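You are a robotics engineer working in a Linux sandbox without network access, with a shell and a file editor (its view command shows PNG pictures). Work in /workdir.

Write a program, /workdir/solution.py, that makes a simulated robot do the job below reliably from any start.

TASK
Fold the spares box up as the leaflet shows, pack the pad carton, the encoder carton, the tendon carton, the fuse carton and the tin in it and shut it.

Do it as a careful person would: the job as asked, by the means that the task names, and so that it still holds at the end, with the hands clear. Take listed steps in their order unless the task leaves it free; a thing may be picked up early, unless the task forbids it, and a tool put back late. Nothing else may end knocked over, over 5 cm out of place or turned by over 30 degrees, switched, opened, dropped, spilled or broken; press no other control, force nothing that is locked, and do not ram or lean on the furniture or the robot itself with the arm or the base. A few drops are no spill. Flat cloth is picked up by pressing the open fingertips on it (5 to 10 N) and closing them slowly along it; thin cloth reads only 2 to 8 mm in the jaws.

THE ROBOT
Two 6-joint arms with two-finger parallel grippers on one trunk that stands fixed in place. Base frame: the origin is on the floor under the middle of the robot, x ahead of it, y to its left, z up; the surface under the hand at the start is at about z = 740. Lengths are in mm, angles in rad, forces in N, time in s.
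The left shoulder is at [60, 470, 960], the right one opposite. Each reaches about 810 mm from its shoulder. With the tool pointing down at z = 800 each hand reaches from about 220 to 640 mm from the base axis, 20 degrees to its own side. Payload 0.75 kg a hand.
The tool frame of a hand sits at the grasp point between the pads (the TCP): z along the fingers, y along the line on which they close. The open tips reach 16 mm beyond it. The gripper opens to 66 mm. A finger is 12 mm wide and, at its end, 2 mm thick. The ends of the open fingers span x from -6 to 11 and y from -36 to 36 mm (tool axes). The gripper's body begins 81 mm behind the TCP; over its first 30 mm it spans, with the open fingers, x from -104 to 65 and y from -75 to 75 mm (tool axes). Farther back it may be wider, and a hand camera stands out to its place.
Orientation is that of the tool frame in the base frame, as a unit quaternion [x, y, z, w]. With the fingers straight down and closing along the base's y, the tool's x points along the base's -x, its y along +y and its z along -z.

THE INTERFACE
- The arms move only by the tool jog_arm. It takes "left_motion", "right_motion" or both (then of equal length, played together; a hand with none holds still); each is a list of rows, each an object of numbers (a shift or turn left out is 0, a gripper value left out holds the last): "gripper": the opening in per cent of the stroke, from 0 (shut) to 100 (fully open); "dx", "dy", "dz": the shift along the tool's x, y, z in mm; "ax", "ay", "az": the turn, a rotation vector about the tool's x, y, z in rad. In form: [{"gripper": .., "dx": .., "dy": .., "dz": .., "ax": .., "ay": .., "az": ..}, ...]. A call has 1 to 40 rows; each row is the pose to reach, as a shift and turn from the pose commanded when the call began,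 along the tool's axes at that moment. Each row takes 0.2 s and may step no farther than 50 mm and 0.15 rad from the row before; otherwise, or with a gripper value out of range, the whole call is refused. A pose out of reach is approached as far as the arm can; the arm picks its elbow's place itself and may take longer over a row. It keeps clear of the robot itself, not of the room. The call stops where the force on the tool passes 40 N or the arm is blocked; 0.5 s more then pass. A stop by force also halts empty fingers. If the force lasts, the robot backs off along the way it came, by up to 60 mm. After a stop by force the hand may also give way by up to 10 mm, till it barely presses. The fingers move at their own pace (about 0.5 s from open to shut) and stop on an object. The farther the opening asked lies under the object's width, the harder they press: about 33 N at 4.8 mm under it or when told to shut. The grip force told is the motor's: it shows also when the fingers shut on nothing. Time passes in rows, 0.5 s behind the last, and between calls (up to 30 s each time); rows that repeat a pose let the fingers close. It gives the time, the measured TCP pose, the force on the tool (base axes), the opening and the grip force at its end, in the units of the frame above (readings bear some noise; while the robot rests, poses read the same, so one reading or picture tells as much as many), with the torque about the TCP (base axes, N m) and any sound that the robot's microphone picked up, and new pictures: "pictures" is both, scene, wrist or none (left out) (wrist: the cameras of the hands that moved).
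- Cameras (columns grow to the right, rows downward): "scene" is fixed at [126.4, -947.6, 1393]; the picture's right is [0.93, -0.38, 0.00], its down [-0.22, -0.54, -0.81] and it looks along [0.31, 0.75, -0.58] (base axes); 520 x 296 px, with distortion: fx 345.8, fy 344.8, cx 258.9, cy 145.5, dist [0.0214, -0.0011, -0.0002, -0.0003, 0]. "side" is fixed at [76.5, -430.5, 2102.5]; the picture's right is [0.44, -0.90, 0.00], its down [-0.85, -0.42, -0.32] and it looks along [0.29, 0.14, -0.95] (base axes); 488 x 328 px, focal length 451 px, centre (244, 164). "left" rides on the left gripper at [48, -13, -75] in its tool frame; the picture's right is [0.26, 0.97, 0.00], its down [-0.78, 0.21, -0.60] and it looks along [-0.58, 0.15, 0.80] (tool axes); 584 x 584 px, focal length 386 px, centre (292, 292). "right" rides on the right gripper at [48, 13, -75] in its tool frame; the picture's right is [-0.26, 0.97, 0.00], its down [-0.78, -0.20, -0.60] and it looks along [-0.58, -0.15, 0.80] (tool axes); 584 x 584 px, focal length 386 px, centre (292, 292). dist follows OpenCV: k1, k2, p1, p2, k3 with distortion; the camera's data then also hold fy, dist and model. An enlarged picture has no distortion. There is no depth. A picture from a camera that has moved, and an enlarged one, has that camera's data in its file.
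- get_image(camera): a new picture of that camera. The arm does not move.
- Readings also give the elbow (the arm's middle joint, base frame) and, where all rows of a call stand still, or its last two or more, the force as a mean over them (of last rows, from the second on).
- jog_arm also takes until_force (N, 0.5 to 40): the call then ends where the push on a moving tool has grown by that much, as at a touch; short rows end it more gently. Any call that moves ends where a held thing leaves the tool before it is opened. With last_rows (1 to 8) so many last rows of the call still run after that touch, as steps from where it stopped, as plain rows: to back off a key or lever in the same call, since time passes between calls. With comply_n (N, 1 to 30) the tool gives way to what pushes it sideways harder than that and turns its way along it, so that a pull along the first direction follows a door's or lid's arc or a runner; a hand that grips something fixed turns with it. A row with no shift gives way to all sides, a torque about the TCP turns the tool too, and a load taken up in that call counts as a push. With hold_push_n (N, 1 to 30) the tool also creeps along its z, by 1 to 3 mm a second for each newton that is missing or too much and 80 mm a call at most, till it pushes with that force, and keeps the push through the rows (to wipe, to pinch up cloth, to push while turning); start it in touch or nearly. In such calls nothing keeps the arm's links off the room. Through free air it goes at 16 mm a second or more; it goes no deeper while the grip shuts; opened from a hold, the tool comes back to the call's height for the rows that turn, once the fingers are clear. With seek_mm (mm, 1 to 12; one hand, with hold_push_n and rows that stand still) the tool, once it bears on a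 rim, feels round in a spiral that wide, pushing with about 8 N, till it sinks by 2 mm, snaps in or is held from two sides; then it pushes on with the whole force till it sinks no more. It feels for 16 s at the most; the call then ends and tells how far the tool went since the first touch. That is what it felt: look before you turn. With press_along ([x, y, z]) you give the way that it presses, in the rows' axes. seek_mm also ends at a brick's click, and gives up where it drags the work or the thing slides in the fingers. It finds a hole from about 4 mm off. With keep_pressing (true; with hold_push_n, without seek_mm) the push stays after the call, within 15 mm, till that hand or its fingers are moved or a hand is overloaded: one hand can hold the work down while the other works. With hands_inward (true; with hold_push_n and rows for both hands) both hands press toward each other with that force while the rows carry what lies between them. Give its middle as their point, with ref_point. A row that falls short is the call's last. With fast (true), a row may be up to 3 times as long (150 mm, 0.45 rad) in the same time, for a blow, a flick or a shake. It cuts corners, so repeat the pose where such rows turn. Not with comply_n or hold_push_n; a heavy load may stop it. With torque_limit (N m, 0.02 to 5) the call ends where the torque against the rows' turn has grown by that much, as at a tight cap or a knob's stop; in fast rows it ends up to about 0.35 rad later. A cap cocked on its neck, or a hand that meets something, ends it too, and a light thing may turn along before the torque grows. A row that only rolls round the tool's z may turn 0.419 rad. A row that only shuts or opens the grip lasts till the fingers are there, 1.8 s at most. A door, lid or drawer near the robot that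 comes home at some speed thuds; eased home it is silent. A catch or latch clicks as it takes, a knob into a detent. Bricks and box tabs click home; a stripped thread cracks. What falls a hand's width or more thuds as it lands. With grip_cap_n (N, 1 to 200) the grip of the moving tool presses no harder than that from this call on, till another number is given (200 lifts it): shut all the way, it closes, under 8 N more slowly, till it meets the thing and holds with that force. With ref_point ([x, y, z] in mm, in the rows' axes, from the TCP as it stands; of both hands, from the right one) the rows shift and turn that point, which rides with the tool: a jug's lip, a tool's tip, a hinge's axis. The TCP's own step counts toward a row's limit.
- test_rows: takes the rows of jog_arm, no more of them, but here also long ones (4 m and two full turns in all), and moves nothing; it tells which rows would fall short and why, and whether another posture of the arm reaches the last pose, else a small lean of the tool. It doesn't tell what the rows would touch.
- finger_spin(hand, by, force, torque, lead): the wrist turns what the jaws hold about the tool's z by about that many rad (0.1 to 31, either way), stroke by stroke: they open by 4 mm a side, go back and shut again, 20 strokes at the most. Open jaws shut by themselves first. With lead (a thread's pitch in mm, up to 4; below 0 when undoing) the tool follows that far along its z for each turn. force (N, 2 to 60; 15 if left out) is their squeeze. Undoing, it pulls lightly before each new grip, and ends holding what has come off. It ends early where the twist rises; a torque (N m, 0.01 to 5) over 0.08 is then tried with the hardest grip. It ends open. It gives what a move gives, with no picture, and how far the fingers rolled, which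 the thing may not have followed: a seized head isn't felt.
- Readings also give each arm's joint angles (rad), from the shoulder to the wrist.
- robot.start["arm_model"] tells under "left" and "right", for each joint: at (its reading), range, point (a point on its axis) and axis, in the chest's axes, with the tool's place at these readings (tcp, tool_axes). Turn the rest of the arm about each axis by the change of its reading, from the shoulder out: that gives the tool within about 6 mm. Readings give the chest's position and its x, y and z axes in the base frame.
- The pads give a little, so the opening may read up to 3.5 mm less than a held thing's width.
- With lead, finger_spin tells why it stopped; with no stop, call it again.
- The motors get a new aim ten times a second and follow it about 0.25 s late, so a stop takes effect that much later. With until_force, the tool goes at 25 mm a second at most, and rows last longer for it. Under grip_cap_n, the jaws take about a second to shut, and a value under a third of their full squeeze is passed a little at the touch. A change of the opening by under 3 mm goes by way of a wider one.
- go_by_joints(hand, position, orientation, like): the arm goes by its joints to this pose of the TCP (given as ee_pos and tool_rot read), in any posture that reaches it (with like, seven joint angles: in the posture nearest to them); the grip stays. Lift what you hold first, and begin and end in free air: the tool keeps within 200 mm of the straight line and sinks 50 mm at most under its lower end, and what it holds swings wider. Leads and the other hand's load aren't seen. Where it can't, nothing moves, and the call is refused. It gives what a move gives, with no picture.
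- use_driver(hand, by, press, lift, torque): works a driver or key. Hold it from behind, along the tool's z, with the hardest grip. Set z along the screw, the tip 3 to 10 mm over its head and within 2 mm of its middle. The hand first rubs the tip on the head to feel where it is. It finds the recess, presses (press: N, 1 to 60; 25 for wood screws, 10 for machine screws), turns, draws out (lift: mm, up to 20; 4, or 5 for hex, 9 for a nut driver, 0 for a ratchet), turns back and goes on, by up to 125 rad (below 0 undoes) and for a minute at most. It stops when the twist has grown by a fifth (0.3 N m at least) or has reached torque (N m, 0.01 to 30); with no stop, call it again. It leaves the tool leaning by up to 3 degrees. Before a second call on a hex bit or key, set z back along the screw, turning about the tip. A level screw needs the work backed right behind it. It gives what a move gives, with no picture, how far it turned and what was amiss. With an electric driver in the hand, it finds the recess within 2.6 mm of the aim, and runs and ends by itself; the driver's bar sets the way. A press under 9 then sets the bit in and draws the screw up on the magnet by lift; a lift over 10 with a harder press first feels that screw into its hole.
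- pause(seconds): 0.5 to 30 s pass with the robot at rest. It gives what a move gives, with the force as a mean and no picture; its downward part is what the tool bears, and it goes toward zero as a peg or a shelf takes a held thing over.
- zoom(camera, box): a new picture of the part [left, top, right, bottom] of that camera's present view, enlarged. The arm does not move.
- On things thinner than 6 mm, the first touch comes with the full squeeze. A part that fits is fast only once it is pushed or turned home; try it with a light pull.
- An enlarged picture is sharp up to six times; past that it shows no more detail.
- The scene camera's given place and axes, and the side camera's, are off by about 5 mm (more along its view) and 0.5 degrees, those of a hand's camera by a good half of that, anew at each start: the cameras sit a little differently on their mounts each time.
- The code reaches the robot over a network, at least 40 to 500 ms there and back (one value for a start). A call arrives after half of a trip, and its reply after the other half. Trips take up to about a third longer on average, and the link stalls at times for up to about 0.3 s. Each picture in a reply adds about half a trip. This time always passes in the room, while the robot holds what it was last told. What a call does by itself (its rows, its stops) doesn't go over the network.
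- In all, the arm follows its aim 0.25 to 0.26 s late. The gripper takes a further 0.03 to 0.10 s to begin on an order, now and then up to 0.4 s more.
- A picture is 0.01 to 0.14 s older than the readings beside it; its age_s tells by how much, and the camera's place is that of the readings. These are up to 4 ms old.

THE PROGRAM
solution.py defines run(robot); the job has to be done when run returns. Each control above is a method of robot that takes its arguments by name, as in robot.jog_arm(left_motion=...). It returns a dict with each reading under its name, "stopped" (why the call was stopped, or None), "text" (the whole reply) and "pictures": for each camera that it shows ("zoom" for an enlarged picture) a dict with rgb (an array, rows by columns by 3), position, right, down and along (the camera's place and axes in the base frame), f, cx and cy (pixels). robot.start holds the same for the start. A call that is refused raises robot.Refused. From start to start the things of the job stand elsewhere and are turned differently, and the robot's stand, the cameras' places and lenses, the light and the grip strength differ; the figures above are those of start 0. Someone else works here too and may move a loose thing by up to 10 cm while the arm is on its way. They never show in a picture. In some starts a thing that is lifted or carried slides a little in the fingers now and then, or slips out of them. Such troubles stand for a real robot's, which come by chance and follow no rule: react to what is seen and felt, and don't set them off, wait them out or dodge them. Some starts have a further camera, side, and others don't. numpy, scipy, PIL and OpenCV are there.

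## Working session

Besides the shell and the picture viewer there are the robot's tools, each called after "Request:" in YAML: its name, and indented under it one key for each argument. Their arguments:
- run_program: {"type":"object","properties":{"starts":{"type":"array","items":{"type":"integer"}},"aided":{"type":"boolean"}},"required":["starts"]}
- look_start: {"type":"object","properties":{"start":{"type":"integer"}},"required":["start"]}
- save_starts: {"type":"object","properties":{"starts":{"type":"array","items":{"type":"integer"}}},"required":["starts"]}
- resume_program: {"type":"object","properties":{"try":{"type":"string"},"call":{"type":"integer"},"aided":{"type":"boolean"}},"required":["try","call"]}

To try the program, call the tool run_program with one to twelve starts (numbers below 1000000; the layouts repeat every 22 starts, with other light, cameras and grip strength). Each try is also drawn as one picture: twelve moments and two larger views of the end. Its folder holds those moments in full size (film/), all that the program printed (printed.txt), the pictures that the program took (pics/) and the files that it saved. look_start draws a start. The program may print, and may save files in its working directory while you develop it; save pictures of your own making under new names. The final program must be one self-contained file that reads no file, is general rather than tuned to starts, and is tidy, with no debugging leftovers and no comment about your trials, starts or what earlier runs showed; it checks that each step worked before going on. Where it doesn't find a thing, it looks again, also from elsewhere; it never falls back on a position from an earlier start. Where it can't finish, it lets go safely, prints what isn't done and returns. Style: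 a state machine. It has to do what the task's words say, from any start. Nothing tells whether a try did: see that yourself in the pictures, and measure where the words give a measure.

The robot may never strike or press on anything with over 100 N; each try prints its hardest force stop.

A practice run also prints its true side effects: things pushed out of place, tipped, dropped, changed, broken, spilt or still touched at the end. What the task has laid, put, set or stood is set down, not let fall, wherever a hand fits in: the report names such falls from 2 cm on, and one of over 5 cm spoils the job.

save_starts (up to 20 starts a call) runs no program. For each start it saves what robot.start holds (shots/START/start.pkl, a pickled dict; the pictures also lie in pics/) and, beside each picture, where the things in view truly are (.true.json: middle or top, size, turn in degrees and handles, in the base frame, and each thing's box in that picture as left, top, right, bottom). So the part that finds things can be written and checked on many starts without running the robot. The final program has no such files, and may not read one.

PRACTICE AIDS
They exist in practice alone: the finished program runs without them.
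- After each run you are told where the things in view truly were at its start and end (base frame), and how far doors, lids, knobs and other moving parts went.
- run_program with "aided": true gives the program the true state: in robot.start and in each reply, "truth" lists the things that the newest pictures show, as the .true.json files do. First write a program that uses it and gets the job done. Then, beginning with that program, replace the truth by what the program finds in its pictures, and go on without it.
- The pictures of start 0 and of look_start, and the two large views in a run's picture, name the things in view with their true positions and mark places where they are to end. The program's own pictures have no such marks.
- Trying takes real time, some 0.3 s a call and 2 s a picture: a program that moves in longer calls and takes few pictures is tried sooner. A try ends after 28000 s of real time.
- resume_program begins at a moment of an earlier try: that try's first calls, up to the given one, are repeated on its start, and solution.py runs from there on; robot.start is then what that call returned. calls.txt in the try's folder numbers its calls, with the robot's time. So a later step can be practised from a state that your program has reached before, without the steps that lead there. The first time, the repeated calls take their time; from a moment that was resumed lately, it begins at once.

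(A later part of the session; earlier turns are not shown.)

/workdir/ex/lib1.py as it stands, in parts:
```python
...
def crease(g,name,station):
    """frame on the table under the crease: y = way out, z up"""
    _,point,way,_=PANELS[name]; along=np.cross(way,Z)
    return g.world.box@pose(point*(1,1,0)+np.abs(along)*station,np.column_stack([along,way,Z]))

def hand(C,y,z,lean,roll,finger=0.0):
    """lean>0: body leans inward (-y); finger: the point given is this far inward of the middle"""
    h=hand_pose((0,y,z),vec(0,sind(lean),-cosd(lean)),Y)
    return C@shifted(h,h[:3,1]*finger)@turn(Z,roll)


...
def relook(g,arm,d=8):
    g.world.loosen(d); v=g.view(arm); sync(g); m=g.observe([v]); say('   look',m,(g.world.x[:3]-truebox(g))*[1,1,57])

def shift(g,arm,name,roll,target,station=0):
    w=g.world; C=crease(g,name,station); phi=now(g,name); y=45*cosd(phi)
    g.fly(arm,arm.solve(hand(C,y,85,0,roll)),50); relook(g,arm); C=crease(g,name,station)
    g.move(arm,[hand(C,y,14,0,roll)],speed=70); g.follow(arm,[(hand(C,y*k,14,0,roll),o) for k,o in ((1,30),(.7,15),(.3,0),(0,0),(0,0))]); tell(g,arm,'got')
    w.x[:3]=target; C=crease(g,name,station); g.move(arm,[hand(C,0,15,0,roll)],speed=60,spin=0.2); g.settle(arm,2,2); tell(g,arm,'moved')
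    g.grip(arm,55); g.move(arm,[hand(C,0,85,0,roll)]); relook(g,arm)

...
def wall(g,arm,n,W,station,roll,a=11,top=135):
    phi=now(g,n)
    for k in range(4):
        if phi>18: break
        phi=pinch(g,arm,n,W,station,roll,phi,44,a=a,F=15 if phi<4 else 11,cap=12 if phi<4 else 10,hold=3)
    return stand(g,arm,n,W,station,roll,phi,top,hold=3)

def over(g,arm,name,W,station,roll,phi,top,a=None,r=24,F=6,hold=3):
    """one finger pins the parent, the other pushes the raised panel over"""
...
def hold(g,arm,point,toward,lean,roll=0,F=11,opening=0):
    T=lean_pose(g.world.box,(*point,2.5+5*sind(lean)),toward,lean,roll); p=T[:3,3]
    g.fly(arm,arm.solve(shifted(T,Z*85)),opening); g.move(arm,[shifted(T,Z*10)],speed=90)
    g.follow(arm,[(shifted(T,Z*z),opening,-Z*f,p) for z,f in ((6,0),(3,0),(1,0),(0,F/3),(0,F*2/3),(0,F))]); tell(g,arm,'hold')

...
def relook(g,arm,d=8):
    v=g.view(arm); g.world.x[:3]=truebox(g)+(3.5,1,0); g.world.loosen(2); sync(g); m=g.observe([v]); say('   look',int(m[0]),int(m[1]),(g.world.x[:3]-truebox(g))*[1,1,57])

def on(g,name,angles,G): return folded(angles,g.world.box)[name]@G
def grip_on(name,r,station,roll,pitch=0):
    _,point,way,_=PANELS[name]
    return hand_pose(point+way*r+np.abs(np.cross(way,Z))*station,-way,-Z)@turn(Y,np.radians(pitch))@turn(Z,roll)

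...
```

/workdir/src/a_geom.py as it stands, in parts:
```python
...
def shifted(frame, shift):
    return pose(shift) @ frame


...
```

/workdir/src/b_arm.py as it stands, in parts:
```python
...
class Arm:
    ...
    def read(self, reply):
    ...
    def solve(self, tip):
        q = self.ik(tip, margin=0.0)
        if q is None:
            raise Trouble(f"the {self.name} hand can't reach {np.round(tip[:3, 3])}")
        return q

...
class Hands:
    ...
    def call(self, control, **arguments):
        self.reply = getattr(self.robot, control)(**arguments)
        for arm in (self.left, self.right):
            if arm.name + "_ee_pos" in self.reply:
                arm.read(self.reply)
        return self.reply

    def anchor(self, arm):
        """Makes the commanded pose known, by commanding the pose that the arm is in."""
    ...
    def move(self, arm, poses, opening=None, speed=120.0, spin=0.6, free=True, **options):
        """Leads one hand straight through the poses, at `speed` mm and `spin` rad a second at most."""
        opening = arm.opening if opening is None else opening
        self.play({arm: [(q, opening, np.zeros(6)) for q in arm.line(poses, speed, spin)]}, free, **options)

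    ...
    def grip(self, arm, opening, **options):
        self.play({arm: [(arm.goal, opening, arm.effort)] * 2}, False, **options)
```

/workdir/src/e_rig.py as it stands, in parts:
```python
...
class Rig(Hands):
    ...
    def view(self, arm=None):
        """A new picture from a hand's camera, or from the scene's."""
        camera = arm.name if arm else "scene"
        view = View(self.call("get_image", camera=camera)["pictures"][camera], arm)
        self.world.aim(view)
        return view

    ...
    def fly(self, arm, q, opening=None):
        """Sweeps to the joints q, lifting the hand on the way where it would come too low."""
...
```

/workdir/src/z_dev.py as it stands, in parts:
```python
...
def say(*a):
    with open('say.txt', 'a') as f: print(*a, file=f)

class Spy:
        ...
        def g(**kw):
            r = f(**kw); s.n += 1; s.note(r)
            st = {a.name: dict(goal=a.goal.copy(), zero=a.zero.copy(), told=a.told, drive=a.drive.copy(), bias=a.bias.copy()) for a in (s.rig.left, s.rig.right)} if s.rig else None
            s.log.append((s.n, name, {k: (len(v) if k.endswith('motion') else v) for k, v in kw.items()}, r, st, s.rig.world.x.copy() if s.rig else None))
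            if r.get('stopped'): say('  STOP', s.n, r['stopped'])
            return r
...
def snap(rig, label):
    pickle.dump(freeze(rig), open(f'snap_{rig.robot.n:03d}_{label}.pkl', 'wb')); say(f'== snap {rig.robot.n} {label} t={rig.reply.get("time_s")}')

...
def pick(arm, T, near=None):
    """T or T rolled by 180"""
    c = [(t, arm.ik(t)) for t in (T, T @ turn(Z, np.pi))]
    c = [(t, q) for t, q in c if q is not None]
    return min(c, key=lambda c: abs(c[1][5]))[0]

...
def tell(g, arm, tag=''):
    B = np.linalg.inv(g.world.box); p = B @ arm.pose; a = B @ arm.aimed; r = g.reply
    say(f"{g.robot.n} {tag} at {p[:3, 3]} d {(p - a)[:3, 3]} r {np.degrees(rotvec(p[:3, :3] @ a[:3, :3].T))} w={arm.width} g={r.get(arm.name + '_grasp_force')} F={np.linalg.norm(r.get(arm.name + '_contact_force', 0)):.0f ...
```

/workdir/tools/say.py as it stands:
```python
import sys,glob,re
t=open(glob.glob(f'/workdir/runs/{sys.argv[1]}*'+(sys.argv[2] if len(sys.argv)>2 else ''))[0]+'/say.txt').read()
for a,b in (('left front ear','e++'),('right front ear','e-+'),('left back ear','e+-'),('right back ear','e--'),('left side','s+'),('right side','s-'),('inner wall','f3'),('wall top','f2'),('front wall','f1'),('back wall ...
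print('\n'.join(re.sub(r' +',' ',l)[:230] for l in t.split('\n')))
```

```bash
cd /workdir; ls runs | tail -8; ls runs/049*; python3 tools/say.py 049; python3 tools/say.py 050; ls runs/049*/film runs/049*/pics; ls start0/pics out
```

```text
043_start14
044_start14
045_start14
046_start14
047_start14
048_start14
049_start14
050_start14
calls.txt
film
film.png
log.pkl
pics
printed.txt
say.txt
snap_325_placed.pkl
snap_346_end.pkl
solution.py
 look 34 60 [ 3.7 2. -0.6]
== snap 325 placed t=None
 look 21 24 [ 3.5 1.9 -0.3]
334 shut at [ -95.3 -236.3 2.2] d [-2.5 -1.3 1.2] r [ 0.1 0. -0.2] w=52.0 g=7.6 F=27 | f2=78.8 f3=100.3 f1=89.6 e++=89.6 e-+=89.6 s+=88.9 | box [403,-27,742] -178.0
335 15 at [ -94.1 -236.1 10.1] d [ 0.2 -1.1 0.5] r [ 0.1 -0.5 -0.2] w=50.9 g=11.9 F=24 | w-=21.6 f2=78.7 f3=100.3 f1=89.6 e++=89.6 e-+=89.6 s+=88.9 | box [403,-27,742] -178.0
336 44 at [ -86. -235. 21.] d [ 1.2 -0. -0.1] r [-0.2 -0.5 0.1] w=45.8 g=0.1 F=13 | w-=12.1 f2=78.7 f3=100.3 f1=89.6 e++=89.6 e-+=89.6 s+=88.9 | box [406,-25,742] -177.0
337 held at [ -85.1 -235. 19.5] d [ 2.1 -0. -1.7] r [-0.1 -0.7 -0.1] w=42.4 g=0.1 F=14 | w-=12.1 f2=78.7 f3=100.3 f1=89.6 e++=89.6 e-+=89.6 s+=88.9 | box [406,-25,742] -177.0
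339 up at [-103.7 -233.8 78.5] d [-1.4 1.2 1. ] r [ 0.1 0.3 -0. ] w=65.7 g=0.1 F=10 | f2=78.7 f3=100.3 f1=89.6 w-=12.1 e++=89.6 e-+=89.6 s+=88.9 s-=88.9 | box [406,-25,742] -177.0
 look 207 256 [ 3. 0.9 -0.1]
343 under at [-102.6 -233.8 6.2] d [-2.2 1.2 -1.7] r [-0. 0.2 0.1] w=41.2 g=2.1 F=19 | w-=12.1 f2=78.7 f3=100.3 f1=89.6 e++=89.6 s+=88.9 s-=88.9 | box [406,-25,742] -177.0
344 pinched at [-111.4 -234. 3.9] d [-3.2 1. 1.1] r [ 0.1 -0.2 0.4] w=20.6 g=8.9 F=3 | w-=8.9 f2=78.7 f3=100.3 f1=89.6 e++=89.6 s+=88.9 s-=88.9 | box [405,-27,742] -178.0
346 raised at [ -83.2 -232.9 37.2] d [2. 2.1 3.1] r [ 0.3 -0.3 0.4] w=8.7 g=14.0 F=7 | w-=24.4 f2=78.7 f3=100.3 f1=89.6 e++=89.6 s-=88.9 lid=-0.8 s+=88.9 | box [427,-22,751] -176.0 tilt 6
Traceback (most recent call last):
 File "solution.py", line 810, in run
 try: experiment(rig)
 File "solution.py", line 1086, in experiment
 fold(g,R,n,43.8,-235,roll,phi,155,lean); snap(g,'wing')
 File "solution.py", line 1069, in fold
 G=grab(g,arm,name,W,station,roll,phi,lean); C=crease(g,name,station)
 File "solution.py", line 1017, in grab
 if not 1<arm.width<5: raise Trouble('missed')
<run_path>.Trouble: missed

== snap 346 end t=609.2

 look 21 72 [ 4.3 2. -0.5]
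334 shut at [ -96. -236.6 2.3] d [-3.2 -1.6 1.3] r [-0. 0.2 -0.2] w=51.5 g=4.3 F=26 | f2=78.8 f3=100.3 f1=89.6 e++=89.6 e-+=89.6 s+=88.9 | box [403,-27,742] -178.0
335 9 at [ -95.5 -236.3 7.4] d [ 0.1 -1.3 0.7] r [ 0.2 -0.7 -0.3] w=50.3 g=10.6 F=24 | w-=13.6 f2=78.7 f3=100.3 f1=89.6 e++=89.6 e-+=89.6 s+=88.9 | box [403,-27,742] -178.0
336 27 at [ -90.9 -235.9 14.3] d [ 2. -0.9 -0.6] r [-0.3 -0.7 -0.1] w=44.1 g=0.1 F=15 | w-=7.4 f2=78.7 f3=100.3 f1=89.6 e++=89.6 e-+=89.6 s+=88.9 | box [403,-27,742] -178.0
337 held at [ -91. -235.9 14.4] d [ 1.9 -0.9 -0.6] r [-0.3 -0.6 -0.1] w=44.0 g=0.0 F=14 | w-=7.4 f2=78.7 f3=100.3 f1=89.6 e++=89.6 e-+=89.6 s+=88.9 | box [403,-27,742] -178.0
339 up at [-104.5 -233.8 77.6] d [-1.2 1.2 0.1] r [0. 0.3 0.1] w=65.8 g=0.0 F=11 | f2=78.7 f3=100.3 f1=89.6 w-=7.4 e++=89.6 e-+=89.6 s+=88.9 s-=88.9 | box [403,-26,742] -178.0
 look 217 278 [3.9 1.3 0.5]
343 under at [-106.5 -233.6 5.6] d [-2.3 1.4 -1.7] r [-0. 0.4 -0. ] w=35.9 g=1.0 F=11 | w-=7.4 f2=78.7 f3=100.3 f1=89.6 e++=89.6 s+=88.9 s-=88.9 | box [403,-26,742] -178.0
344 pinched at [-112. -233.5 3.7] d [-0.1 1.5 1.4] r [ 0.4 -0.3 0.1] w=18.3 g=7.8 F=6 | w-=6.8 f2=78.7 f3=100.3 f1=89.6 e++=89.6 s+=88.9 s-=88.9 | box [402,-27,742] -178.0
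345 raised at [ -85.8 -234.4 39.6] d [0.3 0.6 1.9] r [ 0.5 -0.3 -0.5] w=0.1 g=22.4 F=8 | w-=7.6 f2=78.7 f3=100.3 f1=89.6 e++=89.6 s-=88.9 s+=88.9 e--=84.7 | box [427,-21,742] -175.0
Traceback (most recent call last):
 File "solution.py", line 810, in run
 try: experiment(rig)
 File "solution.py", line 1083, in experiment
 fold(g,R,n,43.8,-235,roll,phi,155,lean); snap(g,'wing')
 File "solution.py", line 1069, in fold
 G=grab(g,arm,name,W,station,roll,phi,lean); C=crease(g,name,station)
 File "solution.py", line 1017, in grab
 if not 1<arm.width<5: raise Trouble('missed')
<run_path>.Trouble: missed

== snap 345 end t=605.9

runs/049_start14/film:
00_541s.png
01_541s.png
02_570s.png
03_570s.png
04_570s.png
05_570s.png
06_605s.png
07_605s.png
08_605s.png
09_605s.png
10_609s.png
11_609s.png

runs/049_start14/pics:
386_left.json
386_left.png
394_left.json
394_left.png
396_right.json
396_right.png
398_right.json
398_right.png
410_right.json
410_right.png
out:
a.png
b.png
cal.pkl
mosaic.png
scenes.png
sides.png

start0/pics:
000_left.json
000_left.png
000_right.json
000_right.png
000_scene.json
000_scene.png
000_side.json
000_side.png
```

View /workdir/start0/pics/000_scene.png

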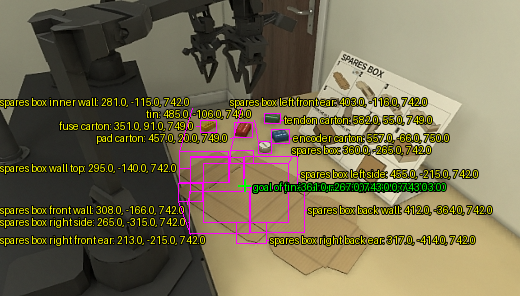

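View /workdir/runs/050_start14/film.png

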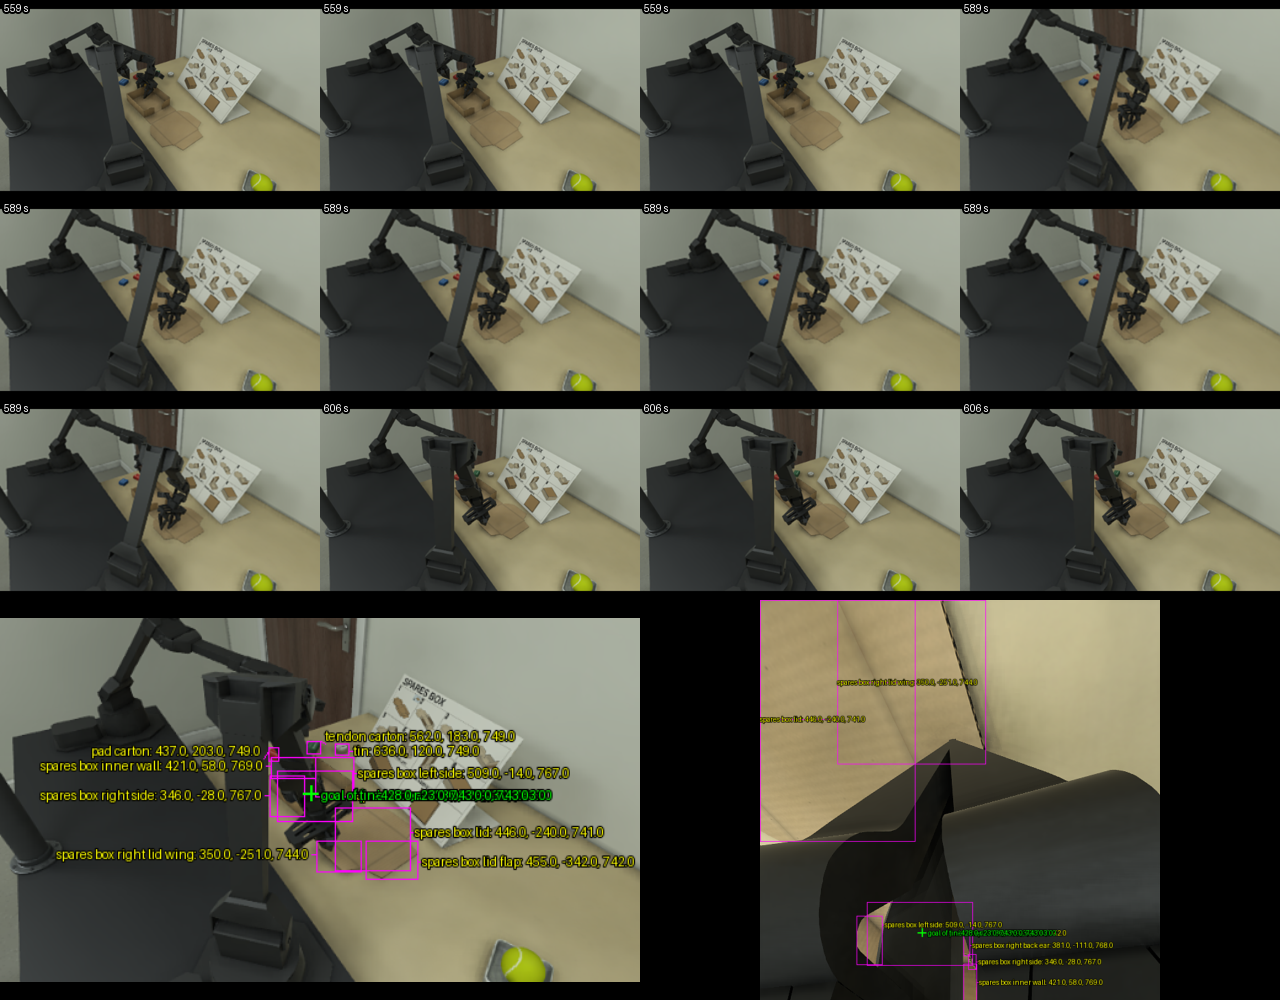

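```bash
cd /workdir; cat > ex/p16.py <<'E'
def experiment(g):
    L,R,w=g.left,g.right,g.world
    for n,W,st in ((('wing',-1),43.8,-235),(('wing',1),43.8,-235),('flap',43,0)):
        T0=hand(crease(g,n,st),20,80,0,0); T=pick(R,T0); roll=0 if np.allclose(T,T0) else np.pi; say(n,roll)
        g.fly(R,R.solve(T)); relook(g,R)
        phi=wall(g,R,n,W,st,roll,a=14,top=120); snap(g,'stood')
        over(g,R,n,W,st,roll,phi,162,r=22); snap(g,'over')
E
./b ex/p16.py 049 325
```

```text
1086 lines
```

Request:
resume_program:
  try: "049_start14"
  call: 325
  aided: true

```text
start 14: the program ran to its end; ended at 770 s after 111 calls; force stops 0; side effects: none; picture: runs/051_start14/film.png
truly, at the start (base frame, mm): spares box middle [352.0, -164.0, 741.0], turned -176.0 degrees; pad carton middle [352.0, 107.0, 749.0], turned 105.0 degrees; spares box inside top [352.0, -166.0, 743.0], turned -176.0 degrees; encoder carton middle [333.0, 206.0, 750.0], turned 29.0 degrees; tendon carton middle [562.0, 183.0, 749.0], turned -138.0 degrees; fuse carton middle [433.0, 133.0, 749.0], turned 119.0 degrees; tin middle [636.0, 120.0, 749.0], turned 178.0 degrees; spares box right side middle [245.0, -172.0, 741.0], turned to -0.0 degrees (shut 90.0, open 0.0); spares box front wall middle [343.0, -52.0, 741.0], turned to -0.0 degrees (shut 90.0, open 0.0); spares box right front ear middle [237.0, -60.0, 741.0], turned to -0.0 degrees (shut 90.0, open 0.0); spares box wall top middle [341.0, -23.0, 741.0], turned to -0.0 degrees (shut 90.0, open 0.0); spares box back wall middle [361.0, -276.0, 741.0], turned to -0.0 degrees (shut 90.0, open 0.0); spares box left side middle [459.0, -155.0, 741.0], turned to -0.0 degrees (shut 90.0, open 0.0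); spares box inner wall middle [339.0, 5.0, 741.0], turned to -0.0 degrees (shut 90.0, open 0.0); spares box right back ear middle [254.0, -284.0, 741.0], turned to 0.0 degrees (shut 90.0, open 0.0); spares box left front ear middle [450.0, -43.0, 741.0], turned to -0.0 degrees (shut 90.0, open 0.0)
truly, at the end (base frame, mm): spares box middle [404.0, -6.0, 742.0], turned -175.0 degrees; pad carton middle [437.0, 203.0, 749.0], turned 105.0 degrees; spares box inside top [404.0, -8.0, 743.0], turned -175.0 degrees; encoder carton middle [333.0, 206.0, 750.0], turned 29.0 degrees; tendon carton middle [562.0, 183.0, 749.0], turned -138.0 degrees; fuse carton middle [433.0, 133.0, 749.0], turned 119.0 degrees; tin middle [636.0, 120.0, 749.0], turned 178.0 degrees; spares box wall top middle [397.0, 77.0, 793.0], turned to 78.5 degrees (shut 90.0, open 0.0); spares box lid flap middle [427.0, -305.0, 763.0], turned to 91.0 degrees (shut 90.0, open 0.0); spares box inner wall middle [397.0, 73.0, 769.0], turned to 100.5 degrees (shut 90.0, open 0.0); spares box front wall middle [397.0, 80.0, 767.0], turned to 89.6 degrees (shut 90.0, open 0.0); spares box lid middle [421.0, -225.0, 741.0], turned to 0.0 degrees (shut 90.0, open 0.0); spares box left lid wing middle [497.0, -222.0, 761.0], turned to 92.9 degrees (shut 90.0, open 0.0); spares box left side middle [486.0, 0.0, 767.0], turned to 88.8 degrees (shut 90.0, open 0.0); spares box right lid wing middle [344.0, -234.0, 761.0], turned to 88.7 degrees (shut 90.0, open 0.0); spares box right side middle [322.0, -13.0, 767.0], turned to 88.8 degrees (shut 90.0, open 0.0)
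truly, parts that move: spares box right side turns from 90 (shut) to 0 (open) degrees: -0 at the start, -0 to 88.9 on the way, 88.8 at the end; spares box front wall turns from 90 (shut) to 0 (open) degrees: -0 at the start, -0 to 89.6 on the way, 89.6 at the end; spares box right front ear turns from 90 (shut) to 0 (open) degrees: -0 at the start, -0 to 89.6 on the way, 89.6 at the end; spares box wall top turns from 90 (shut) to 0 (open) degrees: -0 at the start, -0 to 78.8 on the way, 78.5 at the end; spares box back wall turns from 90 (shut) to 0 (open) degrees: -0 at the start, -0.1 to 0.1 on the way, -0 at the end; spares box left side turns from 90 (shut) to 0 (open) degrees: -0 at the start, -0 to 88.9 on the way, 88.8 at the end; spares box inner wall turns from 90 (shut) to 0 (open) degrees: -0 at the start, -0 to 100.5 on the way, 100.5 at the end; spares box right back ear turns from 90 (shut) to 0 (open) degrees: 0 at the start, 0 to 84.7 on the way, 84.7 at the end
```

```bash
cd /workdir; python3 tools/say.py 051 | sed 's/f2=[0-9.]* //;s/f3=[0-9.]* //;s/f1=[0-9.]* //;s/e[+-][+-]=[0-9.]* //g;s/s[+-]=[0-9.]* //g'
```

```text
('wing', -1) 0
 look 20 24 [ 4. 1. -0.5]
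334 shut at [ -95.4 -235.5 2.3] d [-4.1 -0.5 1.4] r [-0.1 0.1 0.3] w=55.4 g=6.7 F=28 | | box [401,-27,742] -178.0
335 15 at [ -93.8 -235.3 10.5] d [ 0.5 -0.3 0.5] r [ 0.1 -0.6 0.3] w=54.1 g=10.7 F=25 | w-=23.0 | box [401,-27,742] -178.0
336 44 at [ -85.7 -235.3 19.9] d [ 0.8 -0.3 -2.2] r [-0.4 -0.4 0.2] w=43.8 g=0.0 F=13 | w-=21.6 | box [406,-23,742] -176.0
337 held at [ -85.8 -235.2 20.1] d [ 0.8 -0.2 -2.1] r [-0.4 -0.3 0.2] w=44.0 g=0.1 F=12 | w-=21.6 | box [406,-23,742] -176.0
339 up at [-102. -233.6 78.2] d [-1.3 1.4 0.7] r [0.1 0.1 0.3] w=66.1 g=0.1 F=11 | w-=21.3 | box [406,-23,742] -176.0
345 raised at [ -77.3 -233.1 31. ] d [-0.9 1.9 -1.4] r [0. 0.1 0.2] w=6.7 g=13.4 F=9 | w-=64.7 | box [420,-20,742] -176.0 tilt 1
348 held at [ -59.6 -233.5 28.7] d [1.9 1.5 1.6] r [ 0. -0.4 -0.4] w=1.7 g=31.3 F=8 | w-=118.7 | box [411,-23,742] -176.0
351 free at [ -75.7 -232.3 87.8] d [0.7 2.7 1.7] r [-0.1 -0.6 0.1] w=55.3 g=0.1 F=7 | w-=63.9 | box [406,-24,741] -176.0
== snap 351 stood t=614.7
 look 147 150 [4.4 1. 0.1]
355 down t0=5 need 59 at [ -71.5 -235.9 6.8] d [-1. -0.9 1.2] r [-0.1 -0.3 -0.4] w=65.3 g=0.0 F=24 | w-=63.8 | box [406,-24,742] -176.0
356 109 at [ -58.9 -236. 11.4] d [-4. -1. 1.2] r [-0.3 -0.1 0.3] w=37.2 g=0.0 F=25 | w-=109.4 | box [404,-25,742] -176.0
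357 162 t=18 o=19 at [ -51.7 -236.3 7.2] d [-4.9 -1.3 1. ] r [-0.5 0.5 0.1] w=19.1 g=0.0 F=29 | w-=160.1 | box [404,-25,742] -176.0
359 up at [ -69.1 -234.4 84.1] d [ 1.3 0.6 -1.4] r [ 0.1 -0.4 0.1] w=65.4 g=0.1 F=7 | w-=89.0 | box [409,-23,742] -176.0
== snap 359 over t=630.9
('wing', 1) 3.141592653589793
 look 122 174 [4.5 2.6 0.2]
368 shut at [ 93.1 -237. 3.5] d [ 1.8 -2. 2.6] r [-0. -0.8 0.2] w=55.0 g=6.5 F=24 | w+=1.3 flap=0.6 | box [409,-23,742] -176.0
369 15 at [ 91.1 -237.1 11.3] d [-0.9 -2.1 1.3] r [0.1 0.5 0.2] w=51.4 g=11.5 F=25 | w+=22.3 flap=0.6 | box [410,-23,742] -176.0
370 44 at [ 82.3 -237.6 21. ] d [-1.8 -2.6 -0.7] r [-0.2 0.3 -0.2] w=44.0 g=0.0 F=14 | w+=22.6 flap=0.6 | box [408,-22,742] -177.0
371 held at [ 82.1 -237.6 21. ] d [-2. -2.6 -0.7] r [-0.2 0.3 -0.1] w=43.6 g=0.1 F=13 | w+=22.6 flap=0.6 | box [408,-22,742] -177.0
373 up at [ 98. -236.4 80. ] d [-0.6 -1.4 2.5] r [ 0.2 -0.2 -0.1] w=66.0 g=0.2 F=13 | w+=22.6 flap=0.6 | box [407,-22,742] -177.0
379 raised at [ 76.5 -235.8 32.5] d [ 0.1 -0.8 1.1] r [ 0.1 -0. 0. ] w=2.2 g=30.7 F=14 | w+=87.0 flap=0.6 | box [405,-23,742] -176.0
382 held at [ 60.8 -236. 29.1] d [-1.2 -1. 2.8] r [0.1 0.1 0.3] w=2.1 g=31.0 F=9 | w+=118.5 flap=0.6 w-=88.8 | box [405,-23,742] -176.0
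385 free at [ 76.2 -235.8 84.7] d [-0.2 -0.8 -0.5] r [-0.1 0.1 0.2] w=54.5 g=0.1 F=16 | w+=67.5 flap=0.6 | box [407,-23,741] -176.0
== snap 385 stood t=678.4
 look 140 181 [3.7 2.3 0.2]
389 down t0=9 need 59 at [ 69.1 -238.8 9.7] d [-1.1 -3.8 1.7] r [-0.2 0.1 0.2] w=65.5 g=0.0 F=19 | w+=67.5 flap=0.6 | box [407,-23,742] -176.0
390 111 at [ 56.3 -238.7 12.3] d [ 1.8 -3.7 1.7] r [-0.1 0.1 -0.5] w=36.7 g=1.0 F=17 | w+=113.6 flap=0.6 w-=88.8 | box [409,-23,742] -176.0
391 162 t=18 o=19 at [ 47. -238.7 7.9] d [ 0.2 -3.7 1.7] r [-0.2 -0.1 0.1] w=18.0 g=0.0 F=19 | w+=164.8 flap=0.6 w-=88.8 | box [408,-23,742] -176.0
393 up at [ 68.5 -235.5 89.8] d [-1.7 -0.5 1.9] r [ 0.1 -0. 0.1] w=65.8 g=0.0 F=7 | w+=93.0 flap=0.7 | box [404,-23,742] -176.0
== snap 393 over t=694.6
flap 3.141592653589793
 look 55 56 [ 5.7 1.4 -0.1]
401 shut at [ 2.6 -322.4 3.1] d [ 2.6 -6.7 2.2] r [-0.3 -0.4 0. ] w=52.9 g=2.3 F=29 | flap=0.7 w+=93.0 w-=88.8 | box [405,-25,742] -176.0
402 15 at [ 1.6 -322.2 10.6] d [ 1.6 -0.7 0.9] r [ 0.8 -0.6 -0. ] w=48.6 g=9.5 F=19 | flap=20.9 w+=93.0 w-=88.8 | box [405,-28,741] -176.0
403 44 at [ -0.8 -316.8 20.8] d [-0.8 -2.4 -0.9] r [-0.1 0.8 -0. ] w=43.9 g=0.1 F=18 | flap=14.6 w+=93.0 w-=88.8 | box [404,-20,742] -176.0
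404 held at [ -0.8 -316.7 20.9] d [-0.8 -2.3 -0.8] r [-0.1 0.8 -0. ] w=44.0 g=0.1 F=17 | flap=14.6 w+=93.0 w-=88.7 | box [404,-20,742] -176.0
406 up at [ -0.2 -331.6 78.1] d [-0.2 -2.6 0.6] r [-0.1 -0.2 0.1] w=65.9 g=0.0 F=12 | flap=16.1 w+=93.0 w-=88.7 | box [404,-18,741] -176.0
411 shut at [ -0.3 -314.9 4.2] d [-0.3 0.6 1.7] r [ 0.3 -0.1 0.6] w=53.9 g=8.4 F=25 | flap=16.2 w+=93.0 w-=88.7 | box [404,-18,741] -176.0
412 18 at [ -0.8 -312.3 12.5] d [-0.8 0.4 1.3] r [ 0.6 -0. 0.6] w=51.3 g=7.8 F=20 | flap=40.1 w+=93.0 w-=88.7 | box [404,-18,741] -176.0
413 44 at [ 0.6 -304.4 19. ] d [ 0.6 0.4 -1.1] r [ 0.8 0.3 -0.2] w=39.1 g=2.1 F=17 | flap=55.4 w+=93.0 w-=88.7 | box [404,-7,742] -176.0
414 held at [ 0.7 -304.2 18.7] d [ 0.7 0.6 -1.5] r [ 0.4 0.3 -0.2] w=39.2 g=0.1 F=14 | flap=27.0 w+=93.0 w-=88.7 | box [404,-6,742] -176.0
416 up at [ -0. -322.3 78.1] d [-0. -1.3 0.6] r [-0.1 -0. 0.3] w=66.0 g=0.1 F=13 | flap=27.0 w+=93.0 w-=88.7 | box [403,-6,741] -176.0
422 raised at [ 0.7 -301.4 30.9] d [ 0.7 -0.1 2.9] r [ 0. -0.1 0.1] w=7.0 g=5.7 F=8 | flap=68.1 lid=1.7 w+=93.0 w-=88.7 | box [402,4,742] -176.0
425 held at [ 2.1 -285.5 26.8] d [2.1 3.1 3.5] r [ 0.4 -0.5 0.5] w=6.2 g=3.2 F=11 | flap=103.1 w+=93.0 w-=88.7 | box [403,5,742] -175.0
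428 free at [ 2.1 -300.2 84.7] d [2.1 1.1 2.9] r [ 0.2 -0.3 0.3] w=55.6 g=0.0 F=7 | flap=60.2 w+=93.0 w-=88.7 | box [403,-7,742] -176.0
== snap 428 stood t=753.9
 look 60 61 [5.3 1.3 0.3]
432 down t0=3 need 59 at [ -1.1 -297.4 5.9] d [-1.1 -1.1 1.6] r [-0. 0.2 0.6] w=65.5 g=0.1 F=19 | flap=60.2 w+=93.0 w-=88.7 | box [403,-7,741] -176.0
433 107 at [ -1.8 -283.4 11. ] d [-1.8 -2.9 1. ] r [ 0.4 0.3 -0.2] w=36.5 g=0.1 F=20 | flap=106.5 w+=92.9 w-=88.7 | box [403,-9,742] -176.0
434 162 t=19 o=19 at [ -1.6 -275.4 7.2] d [-1.6 -3.3 1. ] r [-0.7 0.5 -0.3] w=17.6 g=0.0 F=23 | flap=160.9 w+=92.9 w-=88.7 | box [403,-9,742] -176.0
436 up at [ 2. -294.4 88.4] d [2. 1.9 4.1] r [ 0.5 -0.1 0.1] w=65.9 g=0.1 F=7 | flap=91.0 w+=92.9 w-=88.7 | box [404,-6,742] -175.0
== snap 436 over t=770.4
== snap 436 end t=770.4
```

```bash
cd /workdir
sed -i 's/^for a,b in ((/if len(sys.argv)>3 or "-l" in sys.argv[0]: pass\nfor a,b in ((/' tools/say.py
cat > tools/sl.sh <<'E'
#!/bin/bash
python3 /workdir/tools/say.py $@ | sed 's/f2=[0-9.]* //;s/f3=[0-9.]* //;s/f1=[0-9.]* //;s/e[+-][+]=[0-9.]* //g;s/s[+-]=[0-9.]* //g;s/ r \[[^]]*\]//'
E
chmod +x tools/sl.sh
cat > ex/p17.py <<'E'
def experiment(g):
    L,R,w=g.left,g.right,g.world; roll=np.pi
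    over(g,R,'flap',43,0,roll,91,178,a=48,r=22,hold=5); snap(g,'over')
    T0=hand(crease(g,('side',1),0),0,80,0,0); r2=0 if np.allclose(pick(R,T0),T0) else np.pi
    shift(g,R,('side',1),r2,(400,-90,0),station=-30); snap(g,'shifted')
    C=crease(g,'flap',0); g.fly(R,R.solve(hand(C,0,85,0,roll)),50); relook(g,R)
    hold(g,L,(0,25),Y,25,0,F=8)
    C=crease(g,'flap',0); G=grip_on('flap',22,0,roll)
    P=lambda b,l,f: on(g,'flap',{'back':b,'lid':l,'flap':f},G)
    g.move(R,[P(0,0,90)],speed=70); g.grip(R,0); tell(g,R,'clamped'); snap(g,'clamped')
    for part in ((10,20,30),(45,60),(75,88)):
        g.move(R,[P(b,0,90-b*0.85) for b in part],speed=60,free=False); tell(g,R,'b%d'%part[-1])
    g.call('pause',seconds=3); tell(g,R,'held'); g.view(R); snap(g,'up')
    g.move(R,[P(b,0,f) for b,f in ((75,30),(60,50),(48,70))],speed=60,free=False); tell(g,R,'back')
    g.grip(R,60); tell(g,R,'open'); T=R.aimed; g.move(R,[shifted(T,-T[:3,2]*50)]); g.view(); tell(g,R,'free')
E
./b ex/p17.py 051 436
```

```text
1094 lines
```

Request:
resume_program:
  try: "051_start14"
  call: 436
  aided: true

```text
start 14: the program ran to its end; ended at 780 s after 6 calls; force stops 1, the hardest at 46 N; side effects: spares box flap is still touched; picture: runs/052_start14/film.png
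truly, at the start (base frame, mm): spares box middle [352.0, -164.0, 741.0], turned -176.0 degrees; pad carton middle [352.0, 107.0, 749.0], turned 105.0 degrees; spares box inside top [352.0, -166.0, 743.0], turned -176.0 degrees; encoder carton middle [333.0, 206.0, 750.0], turned 29.0 degrees; tendon carton middle [562.0, 183.0, 749.0], turned -138.0 degrees; fuse carton middle [433.0, 133.0, 749.0], turned 119.0 degrees; tin middle [636.0, 120.0, 749.0], turned 178.0 degrees; spares box right side middle [245.0, -172.0, 741.0], turned to -0.0 degrees (shut 90.0, open 0.0); spares box front wall middle [343.0, -52.0, 741.0], turned to -0.0 degrees (shut 90.0, open 0.0); spares box right front ear middle [237.0, -60.0, 741.0], turned to -0.0 degrees (shut 90.0, open 0.0); spares box wall top middle [341.0, -23.0, 741.0], turned to -0.0 degrees (shut 90.0, open 0.0); spares box back wall middle [361.0, -276.0, 741.0], turned to -0.0 degrees (shut 90.0, open 0.0); spares box left side middle [459.0, -155.0, 741.0], turned to -0.0 degrees (shut 90.0, open 0.0); spares box inner wall middle [339.0, 5.0, 741.0], turned to -0.0 degrees (shut 90.0, open 0.0); spares box right back ear middle [254.0, -284.0, 741.0], turned to 0.0 degrees (shut 90.0, open 0.0); spares box left front ear middle [450.0, -43.0, 741.0], turned to -0.0 degrees (shut 90.0, open 0.0)
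truly, at the end (base frame, mm): spares box middle [404.0, -7.0, 742.0], turned -175.0 degrees; pad carton middle [437.0, 203.0, 749.0], turned 105.0 degrees; spares box inside top [405.0, -9.0, 743.0], turned -175.0 degrees; encoder carton middle [333.0, 206.0, 750.0], turned 29.0 degrees; tendon carton middle [562.0, 183.0, 749.0], turned -138.0 degrees; fuse carton middle [433.0, 133.0, 749.0], turned 119.0 degrees; tin middle [636.0, 120.0, 749.0], turned 178.0 degrees; spares box lid flap middle [427.0, -286.0, 744.0], turned to 172.0 degrees (shut 90.0, open 0.0); spares box lid middle [422.0, -226.0, 741.0], turned to 0.0 degrees (shut 90.0, open 0.0); spares box wall top middle [398.0, 76.0, 793.0], turned to 78.5 degrees (shut 90.0, open 0.0); spares box left lid wing middle [498.0, -223.0, 761.0], turned to 92.9 degrees (shut 90.0, open 0.0); spares box right lid wing middle [345.0, -235.0, 761.0], turned to 88.7 degrees (shut 90.0, open 0.0); spares box inner wall middle [398.0, 72.0, 769.0], turned to 100.5 degrees (shut 90.0, open 0.0); spares box front wall middle [398.0, 79.0, 767.0], turned to 89.6 degrees (shut 90.0, open 0.0); spares box left side middle [486.0, -1.0, 767.0], turned to 88.7 degrees (shut 90.0, open 0.0); spares box right side middle [323.0, -14.0, 767.0], turned to 88.8 degrees (shut 90.0, open 0.0)
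truly, parts that move: spares box right side turns from 90 (shut) to 0 (open) degrees: -0 at the start, -0 to 88.9 on the way, 88.8 at the end; spares box front wall turns from 90 (shut) to 0 (open) degrees: -0 at the start, -0 to 89.6 on the way, 89.6 at the end; spares box right front ear turns from 90 (shut) to 0 (open) degrees: -0 at the start, -0 to -0 on the way, -0 at the end; spares box wall top turns from 90 (shut) to 0 (open) degrees: -0 at the start, -0 to 78.8 on the way, 78.5 at the end; spares box back wall turns from 90 (shut) to 0 (open) degrees: -0 at the start, -0.1 to 0.1 on the way, -0 at the end; spares box left side turns from 90 (shut) to 0 (open) degrees: -0 at the start, -0 to 88.9 on the way, 88.7 at the end; spares box inner wall turns from 90 (shut) to 0 (open) degrees: -0 at the start, -0 to 100.5 on the way, 100.5 at the end; spares box right back ear turns from 90 (shut) to 0 (open) degrees: 0 at the start, 0 to 84.7 on the way, 84.6 at the end
```

```bash
cd /workdir; tools/sl.sh 052
```

```text
 look 56 56 [ 4.3 1.4 -0.6]
440 down t0=23 need 59 at [ -1.9 -283.8 17.1] d [-1.9 -0.1 0.9] w=64.7 g=0.0 F=15 | flap=91.0 w+=92.9 w-=88.7 | box [404,-6,742] -175.0
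441 131 at [ -2.8 -274.8 11.8] d [-2.8 -4.2 0.9] w=36.5 g=0.1 F=23 | flap=130.6 w+=92.9 w-=88.7 | box [404,-9,741] -176.0
 STOP 442 stopped in row 10 (right hand): the force on the tool passed its limit at 46 N (the readings are from after the stop); the commanded pose is now the measured one
, in run
 try: experiment(rig)
 File "solution.py", line 1080, in experiment
 over(g,R,'flap',43,0,roll,91,178,a=48,r=22,hold=5); snap(g,'over')
 File "solution.py", line 969, in over
 g.follow(arm,steps[:8]); tell(g,arm,'%.0f'%fs[6]); g.follow(arm,steps[8:]+steps[-1:]*int(hold*5)); tell(g,arm,'%.0f t=%.0f o=%.0f'%(top,ts[-1],steps[-1][1]))
 File "solution.py", line 324, in follow
 self.play({arm: arm.track(steps)}, False, **options)
 File "solution.py", line 303, in play
 raise Trouble(fault)
<run_path>.Trouble: stopped in row 10 (right hand): the force on the tool passed its limit at 46 N (the readings are from after the stop); the commanded pose is now the measured one

== snap 442 end t=780.4
```

```bash
cd /workdir; python3 - <<'E'
s=open('ex/p17.py').read()
s=s.replace("over(g,R,'flap',43,0,roll,91,178,a=48,r=22,hold=5); snap(g,'over')","g.call('pause',seconds=3); tell(g,R,'stopped'); C=crease(g,'flap',0); g.anchor(R); g.move(R,[hand(C,-25,20,10,roll),hand(C,-20,45,0,roll),hand(C,-20,85,0,roll)],opening=50,speed=40); g.view(R); tell(g,R,'up')")
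open('ex/p17.py','w').write(s)
E
./b ex/p17.py 052 442
```

```text
1094 lines
```

Request:
resume_program:
  try: "052_start14"
  call: 442
  aided: true

```text
start 14: the program ran to its end; ended at 788 s after 4 calls; force stops 1, the hardest at 46 N; side effects: none; picture: runs/053_start14/film.png
truly, at the start (base frame, mm): spares box middle [352.0, -164.0, 741.0], turned -176.0 degrees; pad carton middle [352.0, 107.0, 749.0], turned 105.0 degrees; spares box inside top [352.0, -166.0, 743.0], turned -176.0 degrees; encoder carton middle [333.0, 206.0, 750.0], turned 29.0 degrees; tendon carton middle [562.0, 183.0, 749.0], turned -138.0 degrees; fuse carton middle [433.0, 133.0, 749.0], turned 119.0 degrees; tin middle [636.0, 120.0, 749.0], turned 178.0 degrees; spares box right side middle [245.0, -172.0, 741.0], turned to -0.0 degrees (shut 90.0, open 0.0); spares box front wall middle [343.0, -52.0, 741.0], turned to -0.0 degrees (shut 90.0, open 0.0); spares box right front ear middle [237.0, -60.0, 741.0], turned to -0.0 degrees (shut 90.0, open 0.0); spares box wall top middle [341.0, -23.0, 741.0], turned to -0.0 degrees (shut 90.0, open 0.0); spares box back wall middle [361.0, -276.0, 741.0], turned to -0.0 degrees (shut 90.0, open 0.0); spares box left side middle [459.0, -155.0, 741.0], turned to -0.0 degrees (shut 90.0, open 0.0); spares box inner wall middle [339.0, 5.0, 741.0], turned to -0.0 degrees (shut 90.0, open 0.0); spares box right back ear middle [254.0, -284.0, 741.0], turned to 0.0 degrees (shut 90.0, open 0.0); spares box left front ear middle [450.0, -43.0, 741.0], turned to -0.0 degrees (shut 90.0, open 0.0)
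truly, at the end (base frame, mm): spares box middle [406.0, -20.0, 741.0], turned -175.0 degrees; pad carton middle [437.0, 203.0, 749.0], turned 105.0 degrees; spares box inside top [406.0, -22.0, 743.0], turned -175.0 degrees; encoder carton middle [333.0, 206.0, 750.0], turned 29.0 degrees; tendon carton middle [562.0, 183.0, 749.0], turned -138.0 degrees; fuse carton middle [433.0, 133.0, 749.0], turned 119.0 degrees; tin middle [636.0, 120.0, 749.0], turned 178.0 degrees; spares box wall top middle [399.0, 63.0, 793.0], turned to 78.5 degrees (shut 90.0, open 0.0); spares box lid flap middle [431.0, -316.0, 762.0], turned to 101.8 degrees (shut 90.0, open 0.0); spares box inner wall middle [399.0, 59.0, 769.0], turned to 100.5 degrees (shut 90.0, open 0.0); spares box front wall middle [398.0, 66.0, 767.0], turned to 89.6 degrees (shut 90.0, open 0.0); spares box lid middle [424.0, -239.0, 741.0], turned to 0.0 degrees (shut 90.0, open 0.0); spares box left lid wing middle [500.0, -236.0, 761.0], turned to 92.9 degrees (shut 90.0, open 0.0); spares box right lid wing middle [347.0, -249.0, 761.0], turned to 88.7 degrees (shut 90.0, open 0.0); spares box left side middle [487.0, -13.0, 767.0], turned to 88.7 degrees (shut 90.0, open 0.0); spares box right side middle [324.0, -27.0, 767.0], turned to 88.8 degrees (shut 90.0, open 0.0)
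truly, parts that move: spares box right side turns from 90 (shut) to 0 (open) degrees: -0 at the start, -0 to 88.8 on the way, 88.8 at the end; spares box front wall turns from 90 (shut) to 0 (open) degrees: -0 at the start, -0 to 89.6 on the way, 89.6 at the end; spares box right front ear turns from 90 (shut) to 0 (open) degrees: -0 at the start, -0 to -0 on the way, -0 at the end; spares box wall top turns from 90 (shut) to 0 (open) degrees: -0 at the start, -0 to 78.5 on the way, 78.5 at the end; spares box back wall turns from 90 (shut) to 0 (open) degrees: -0 at the start, -0 to -0 on the way, -0 at the end; spares box left side turns from 90 (shut) to 0 (open) degrees: -0 at the start, -0 to 88.8 on the way, 88.7 at the end; spares box inner wall turns from 90 (shut) to 0 (open) degrees: -0 at the start, -0 to 100.5 on the way, 100.5 at the end; spares box right back ear turns from 90 (shut) to 0 (open) degrees: 0 at the start, 0 to 0 on the way, 0 at the end
```

```bash
cd /workdir; tools/sl.sh 053
```

```text
443 stopped at [ -1.1 -266.8 8.2] d [ 0. -0.2 0.1] w=14.7 g=2.7 F=3 | flap=171.9 w+=92.9 w-=88.7 | box [404,-7,742] -175.0
446 up at [ 3.1 -282.3 86. ] d [ 3.1 -1. 1. ] w=50.3 g=None F=0 | flap=101.8 w+=92.9 w-=88.7 | box [406,-20,741] -175.0
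Traceback (most recent call last):
 File "solution.py", line 810, in run
 try: experiment(rig)
 File "solution.py", line 1081, in experiment
 T0=hand(crease(g,('side',1),0),0,80,0,0); r2=0 if np.allclose(pick(R,T0),T0) else np.pi
 File "solution.py", line 825, in pick
 return min(c, key=lambda c: abs(c[1][5]))[0]
ValueError: min() iterable argument is empty

== snap 446 end t=None
```

```bash
cd /workdir; cat > ex/p17.py <<'E'
def experiment(g):
    L,R,w=g.left,g.right,g.world; roll=np.pi
    T0=hand(crease(g,('side',-1),0),0,80,0,0); r2=0 if np.allclose(pick(R,T0),T0) else np.pi
    shift(g,R,('side',-1),r2,(390,-90,0),station=-30); snap(g,'shifted')
    C=crease(g,'flap',0); g.fly(R,R.solve(hand(C,-5,85,0,roll)),50); relook(g,R)
    hold(g,L,(0,25),Y,25,0,F=8)
    C=crease(g,'flap',0); G=grip_on('flap',22,0,roll)
    P=lambda b,l,f: on(g,'flap',{'back':b,'lid':l,'flap':f},G)
    g.move(R,[P(0,0,95)],speed=70); g.grip(R,0); tell(g,R,'clamped'); snap(g,'clamped')
    for part in ((10,20,30),(45,60),(75,88)):
        g.move(R,[P(b,0,95-b*0.9) for b in part],speed=60,free=False); tell(g,R,'b%d'%part[-1])
    g.call('pause',seconds=3); tell(g,R,'held'); g.view(R); snap(g,'up')
    g.move(R,[P(b,0,f) for b,f in ((75,30),(60,50),(48,70))],speed=60,free=False); tell(g,R,'back')
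    g.grip(R,60); tell(g,R,'open'); T=R.aimed; g.move(R,[shifted(T,-T[:3,2]*50)]); g.view(); tell(g,R,'free')
E
./b ex/p17.py 053 446
```

```text
1093 lines
```

Request:
resume_program:
  try: "053_start14"
  call: 446
  aided: true

```text
start 14: the program ran to its end; ended at 791 s after 1 calls; force stops 1, the hardest at 46 N; side effects: none; picture: runs/054_start14/film.png
truly, at the start (base frame, mm): spares box middle [352.0, -164.0, 741.0], turned -176.0 degrees; pad carton middle [352.0, 107.0, 749.0], turned 105.0 degrees; spares box inside top [352.0, -166.0, 743.0], turned -176.0 degrees; encoder carton middle [333.0, 206.0, 750.0], turned 29.0 degrees; tendon carton middle [562.0, 183.0, 749.0], turned -138.0 degrees; fuse carton middle [433.0, 133.0, 749.0], turned 119.0 degrees; tin middle [636.0, 120.0, 749.0], turned 178.0 degrees; spares box right side middle [245.0, -172.0, 741.0], turned to -0.0 degrees (shut 90.0, open 0.0); spares box front wall middle [343.0, -52.0, 741.0], turned to -0.0 degrees (shut 90.0, open 0.0); spares box right front ear middle [237.0, -60.0, 741.0], turned to -0.0 degrees (shut 90.0, open 0.0); spares box wall top middle [341.0, -23.0, 741.0], turned to -0.0 degrees (shut 90.0, open 0.0); spares box back wall middle [361.0, -276.0, 741.0], turned to -0.0 degrees (shut 90.0, open 0.0); spares box left side middle [459.0, -155.0, 741.0], turned to -0.0 degrees (shut 90.0, open 0.0); spares box inner wall middle [339.0, 5.0, 741.0], turned to -0.0 degrees (shut 90.0, open 0.0); spares box right back ear middle [254.0, -284.0, 741.0], turned to 0.0 degrees (shut 90.0, open 0.0); spares box left front ear middle [450.0, -43.0, 741.0], turned to -0.0 degrees (shut 90.0, open 0.0)
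truly, at the end (base frame, mm): spares box middle [406.0, -20.0, 741.0], turned -175.0 degrees; pad carton middle [437.0, 203.0, 749.0], turned 105.0 degrees; spares box inside top [406.0, -22.0, 743.0], turned -175.0 degrees; encoder carton middle [333.0, 206.0, 750.0], turned 29.0 degrees; tendon carton middle [562.0, 183.0, 749.0], turned -138.0 degrees; fuse carton middle [433.0, 133.0, 749.0], turned 119.0 degrees; tin middle [636.0, 120.0, 749.0], turned 178.0 degrees; spares box wall top middle [399.0, 63.0, 793.0], turned to 78.5 degrees (shut 90.0, open 0.0); spares box right back ear middle [360.0, -111.0, 768.0], turned to 83.9 degrees (shut 90.0, open 0.0); spares box inner wall middle [399.0, 59.0, 769.0], turned to 100.5 degrees (shut 90.0, open 0.0); spares box left back ear middle [466.0, -102.0, 768.0], turned to 83.6 degrees (shut 90.0, open 0.0); spares box front wall middle [398.0, 66.0, 767.0], turned to 89.6 degrees (shut 90.0, open 0.0); spares box back wall middle [415.0, -132.0, 741.0], turned to -0.0 degrees (shut 90.0, open 0.0); spares box left front ear middle [451.0, 67.0, 768.0], turned to 89.6 degrees (shut 90.0, open 0.0); spares box left side middle [487.0, -13.0, 767.0], turned to 88.7 degrees (shut 90.0, open 0.0); spares box right side middle [324.0, -27.0, 767.0], turned to 88.8 degrees (shut 90.0, open 0.0)
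truly, parts that move: spares box right side turns from 90 (shut) to 0 (open) degrees: -0 at the start, -0 to 88.8 on the way, 88.8 at the end; spares box front wall turns from 90 (shut) to 0 (open) degrees: -0 at the start, -0 to 89.6 on the way, 89.6 at the end; spares box right front ear turns from 90 (shut) to 0 (open) degrees: -0 at the start, -0 to -0 on the way, -0 at the end; spares box wall top turns from 90 (shut) to 0 (open) degrees: -0 at the start, -0 to 78.5 on the way, 78.5 at the end; spares box back wall turns from 90 (shut) to 0 (open) degrees: -0 at the start, -0 to -0 on the way, -0 at the end; spares box left side turns from 90 (shut) to 0 (open) degrees: -0 at the start, -0 to 88.7 on the way, 88.7 at the end; spares box inner wall turns from 90 (shut) to 0 (open) degrees: -0 at the start, -0 to 100.5 on the way, 100.5 at the end; spares box right back ear turns from 90 (shut) to 0 (open) degrees: 0 at the start, 0 to 83.9 on the way, 83.9 at the end
```

```bash
cd /workdir; tools/sl.sh 054
```

```text
 STOP 447 stopped in row 12 (right hand): the arm was blocked (hand on the other arm); the commanded pose is now the measured one
Traceback (most recent call last):
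 File "solution.py", line 810, in run
 try: experiment(rig)
 File "solution.py", line 1081, in experiment
 shift(g,R,('side',-1),r2,(390,-90,0),station=-30); snap(g,'shifted')
 File "solution.py", line 920, in shift
 g.fly(arm,arm.solve(hand(C,y,85,0,roll)),50); relook(g,arm); C=crease(g,name,station)
 File "solution.py", line 744, in fly
 self.play({arm: [(step, arm.opening if opening is None else opening, np.zeros(6)) for step in path]})
 File "solution.py", line 303, in play
 raise Trouble(fault)
<run_path>.Trouble: stopped in row 12 (right hand): the arm was blocked (hand on the other arm); the commanded pose is now the measured one

== snap 447 end t=790.6
```

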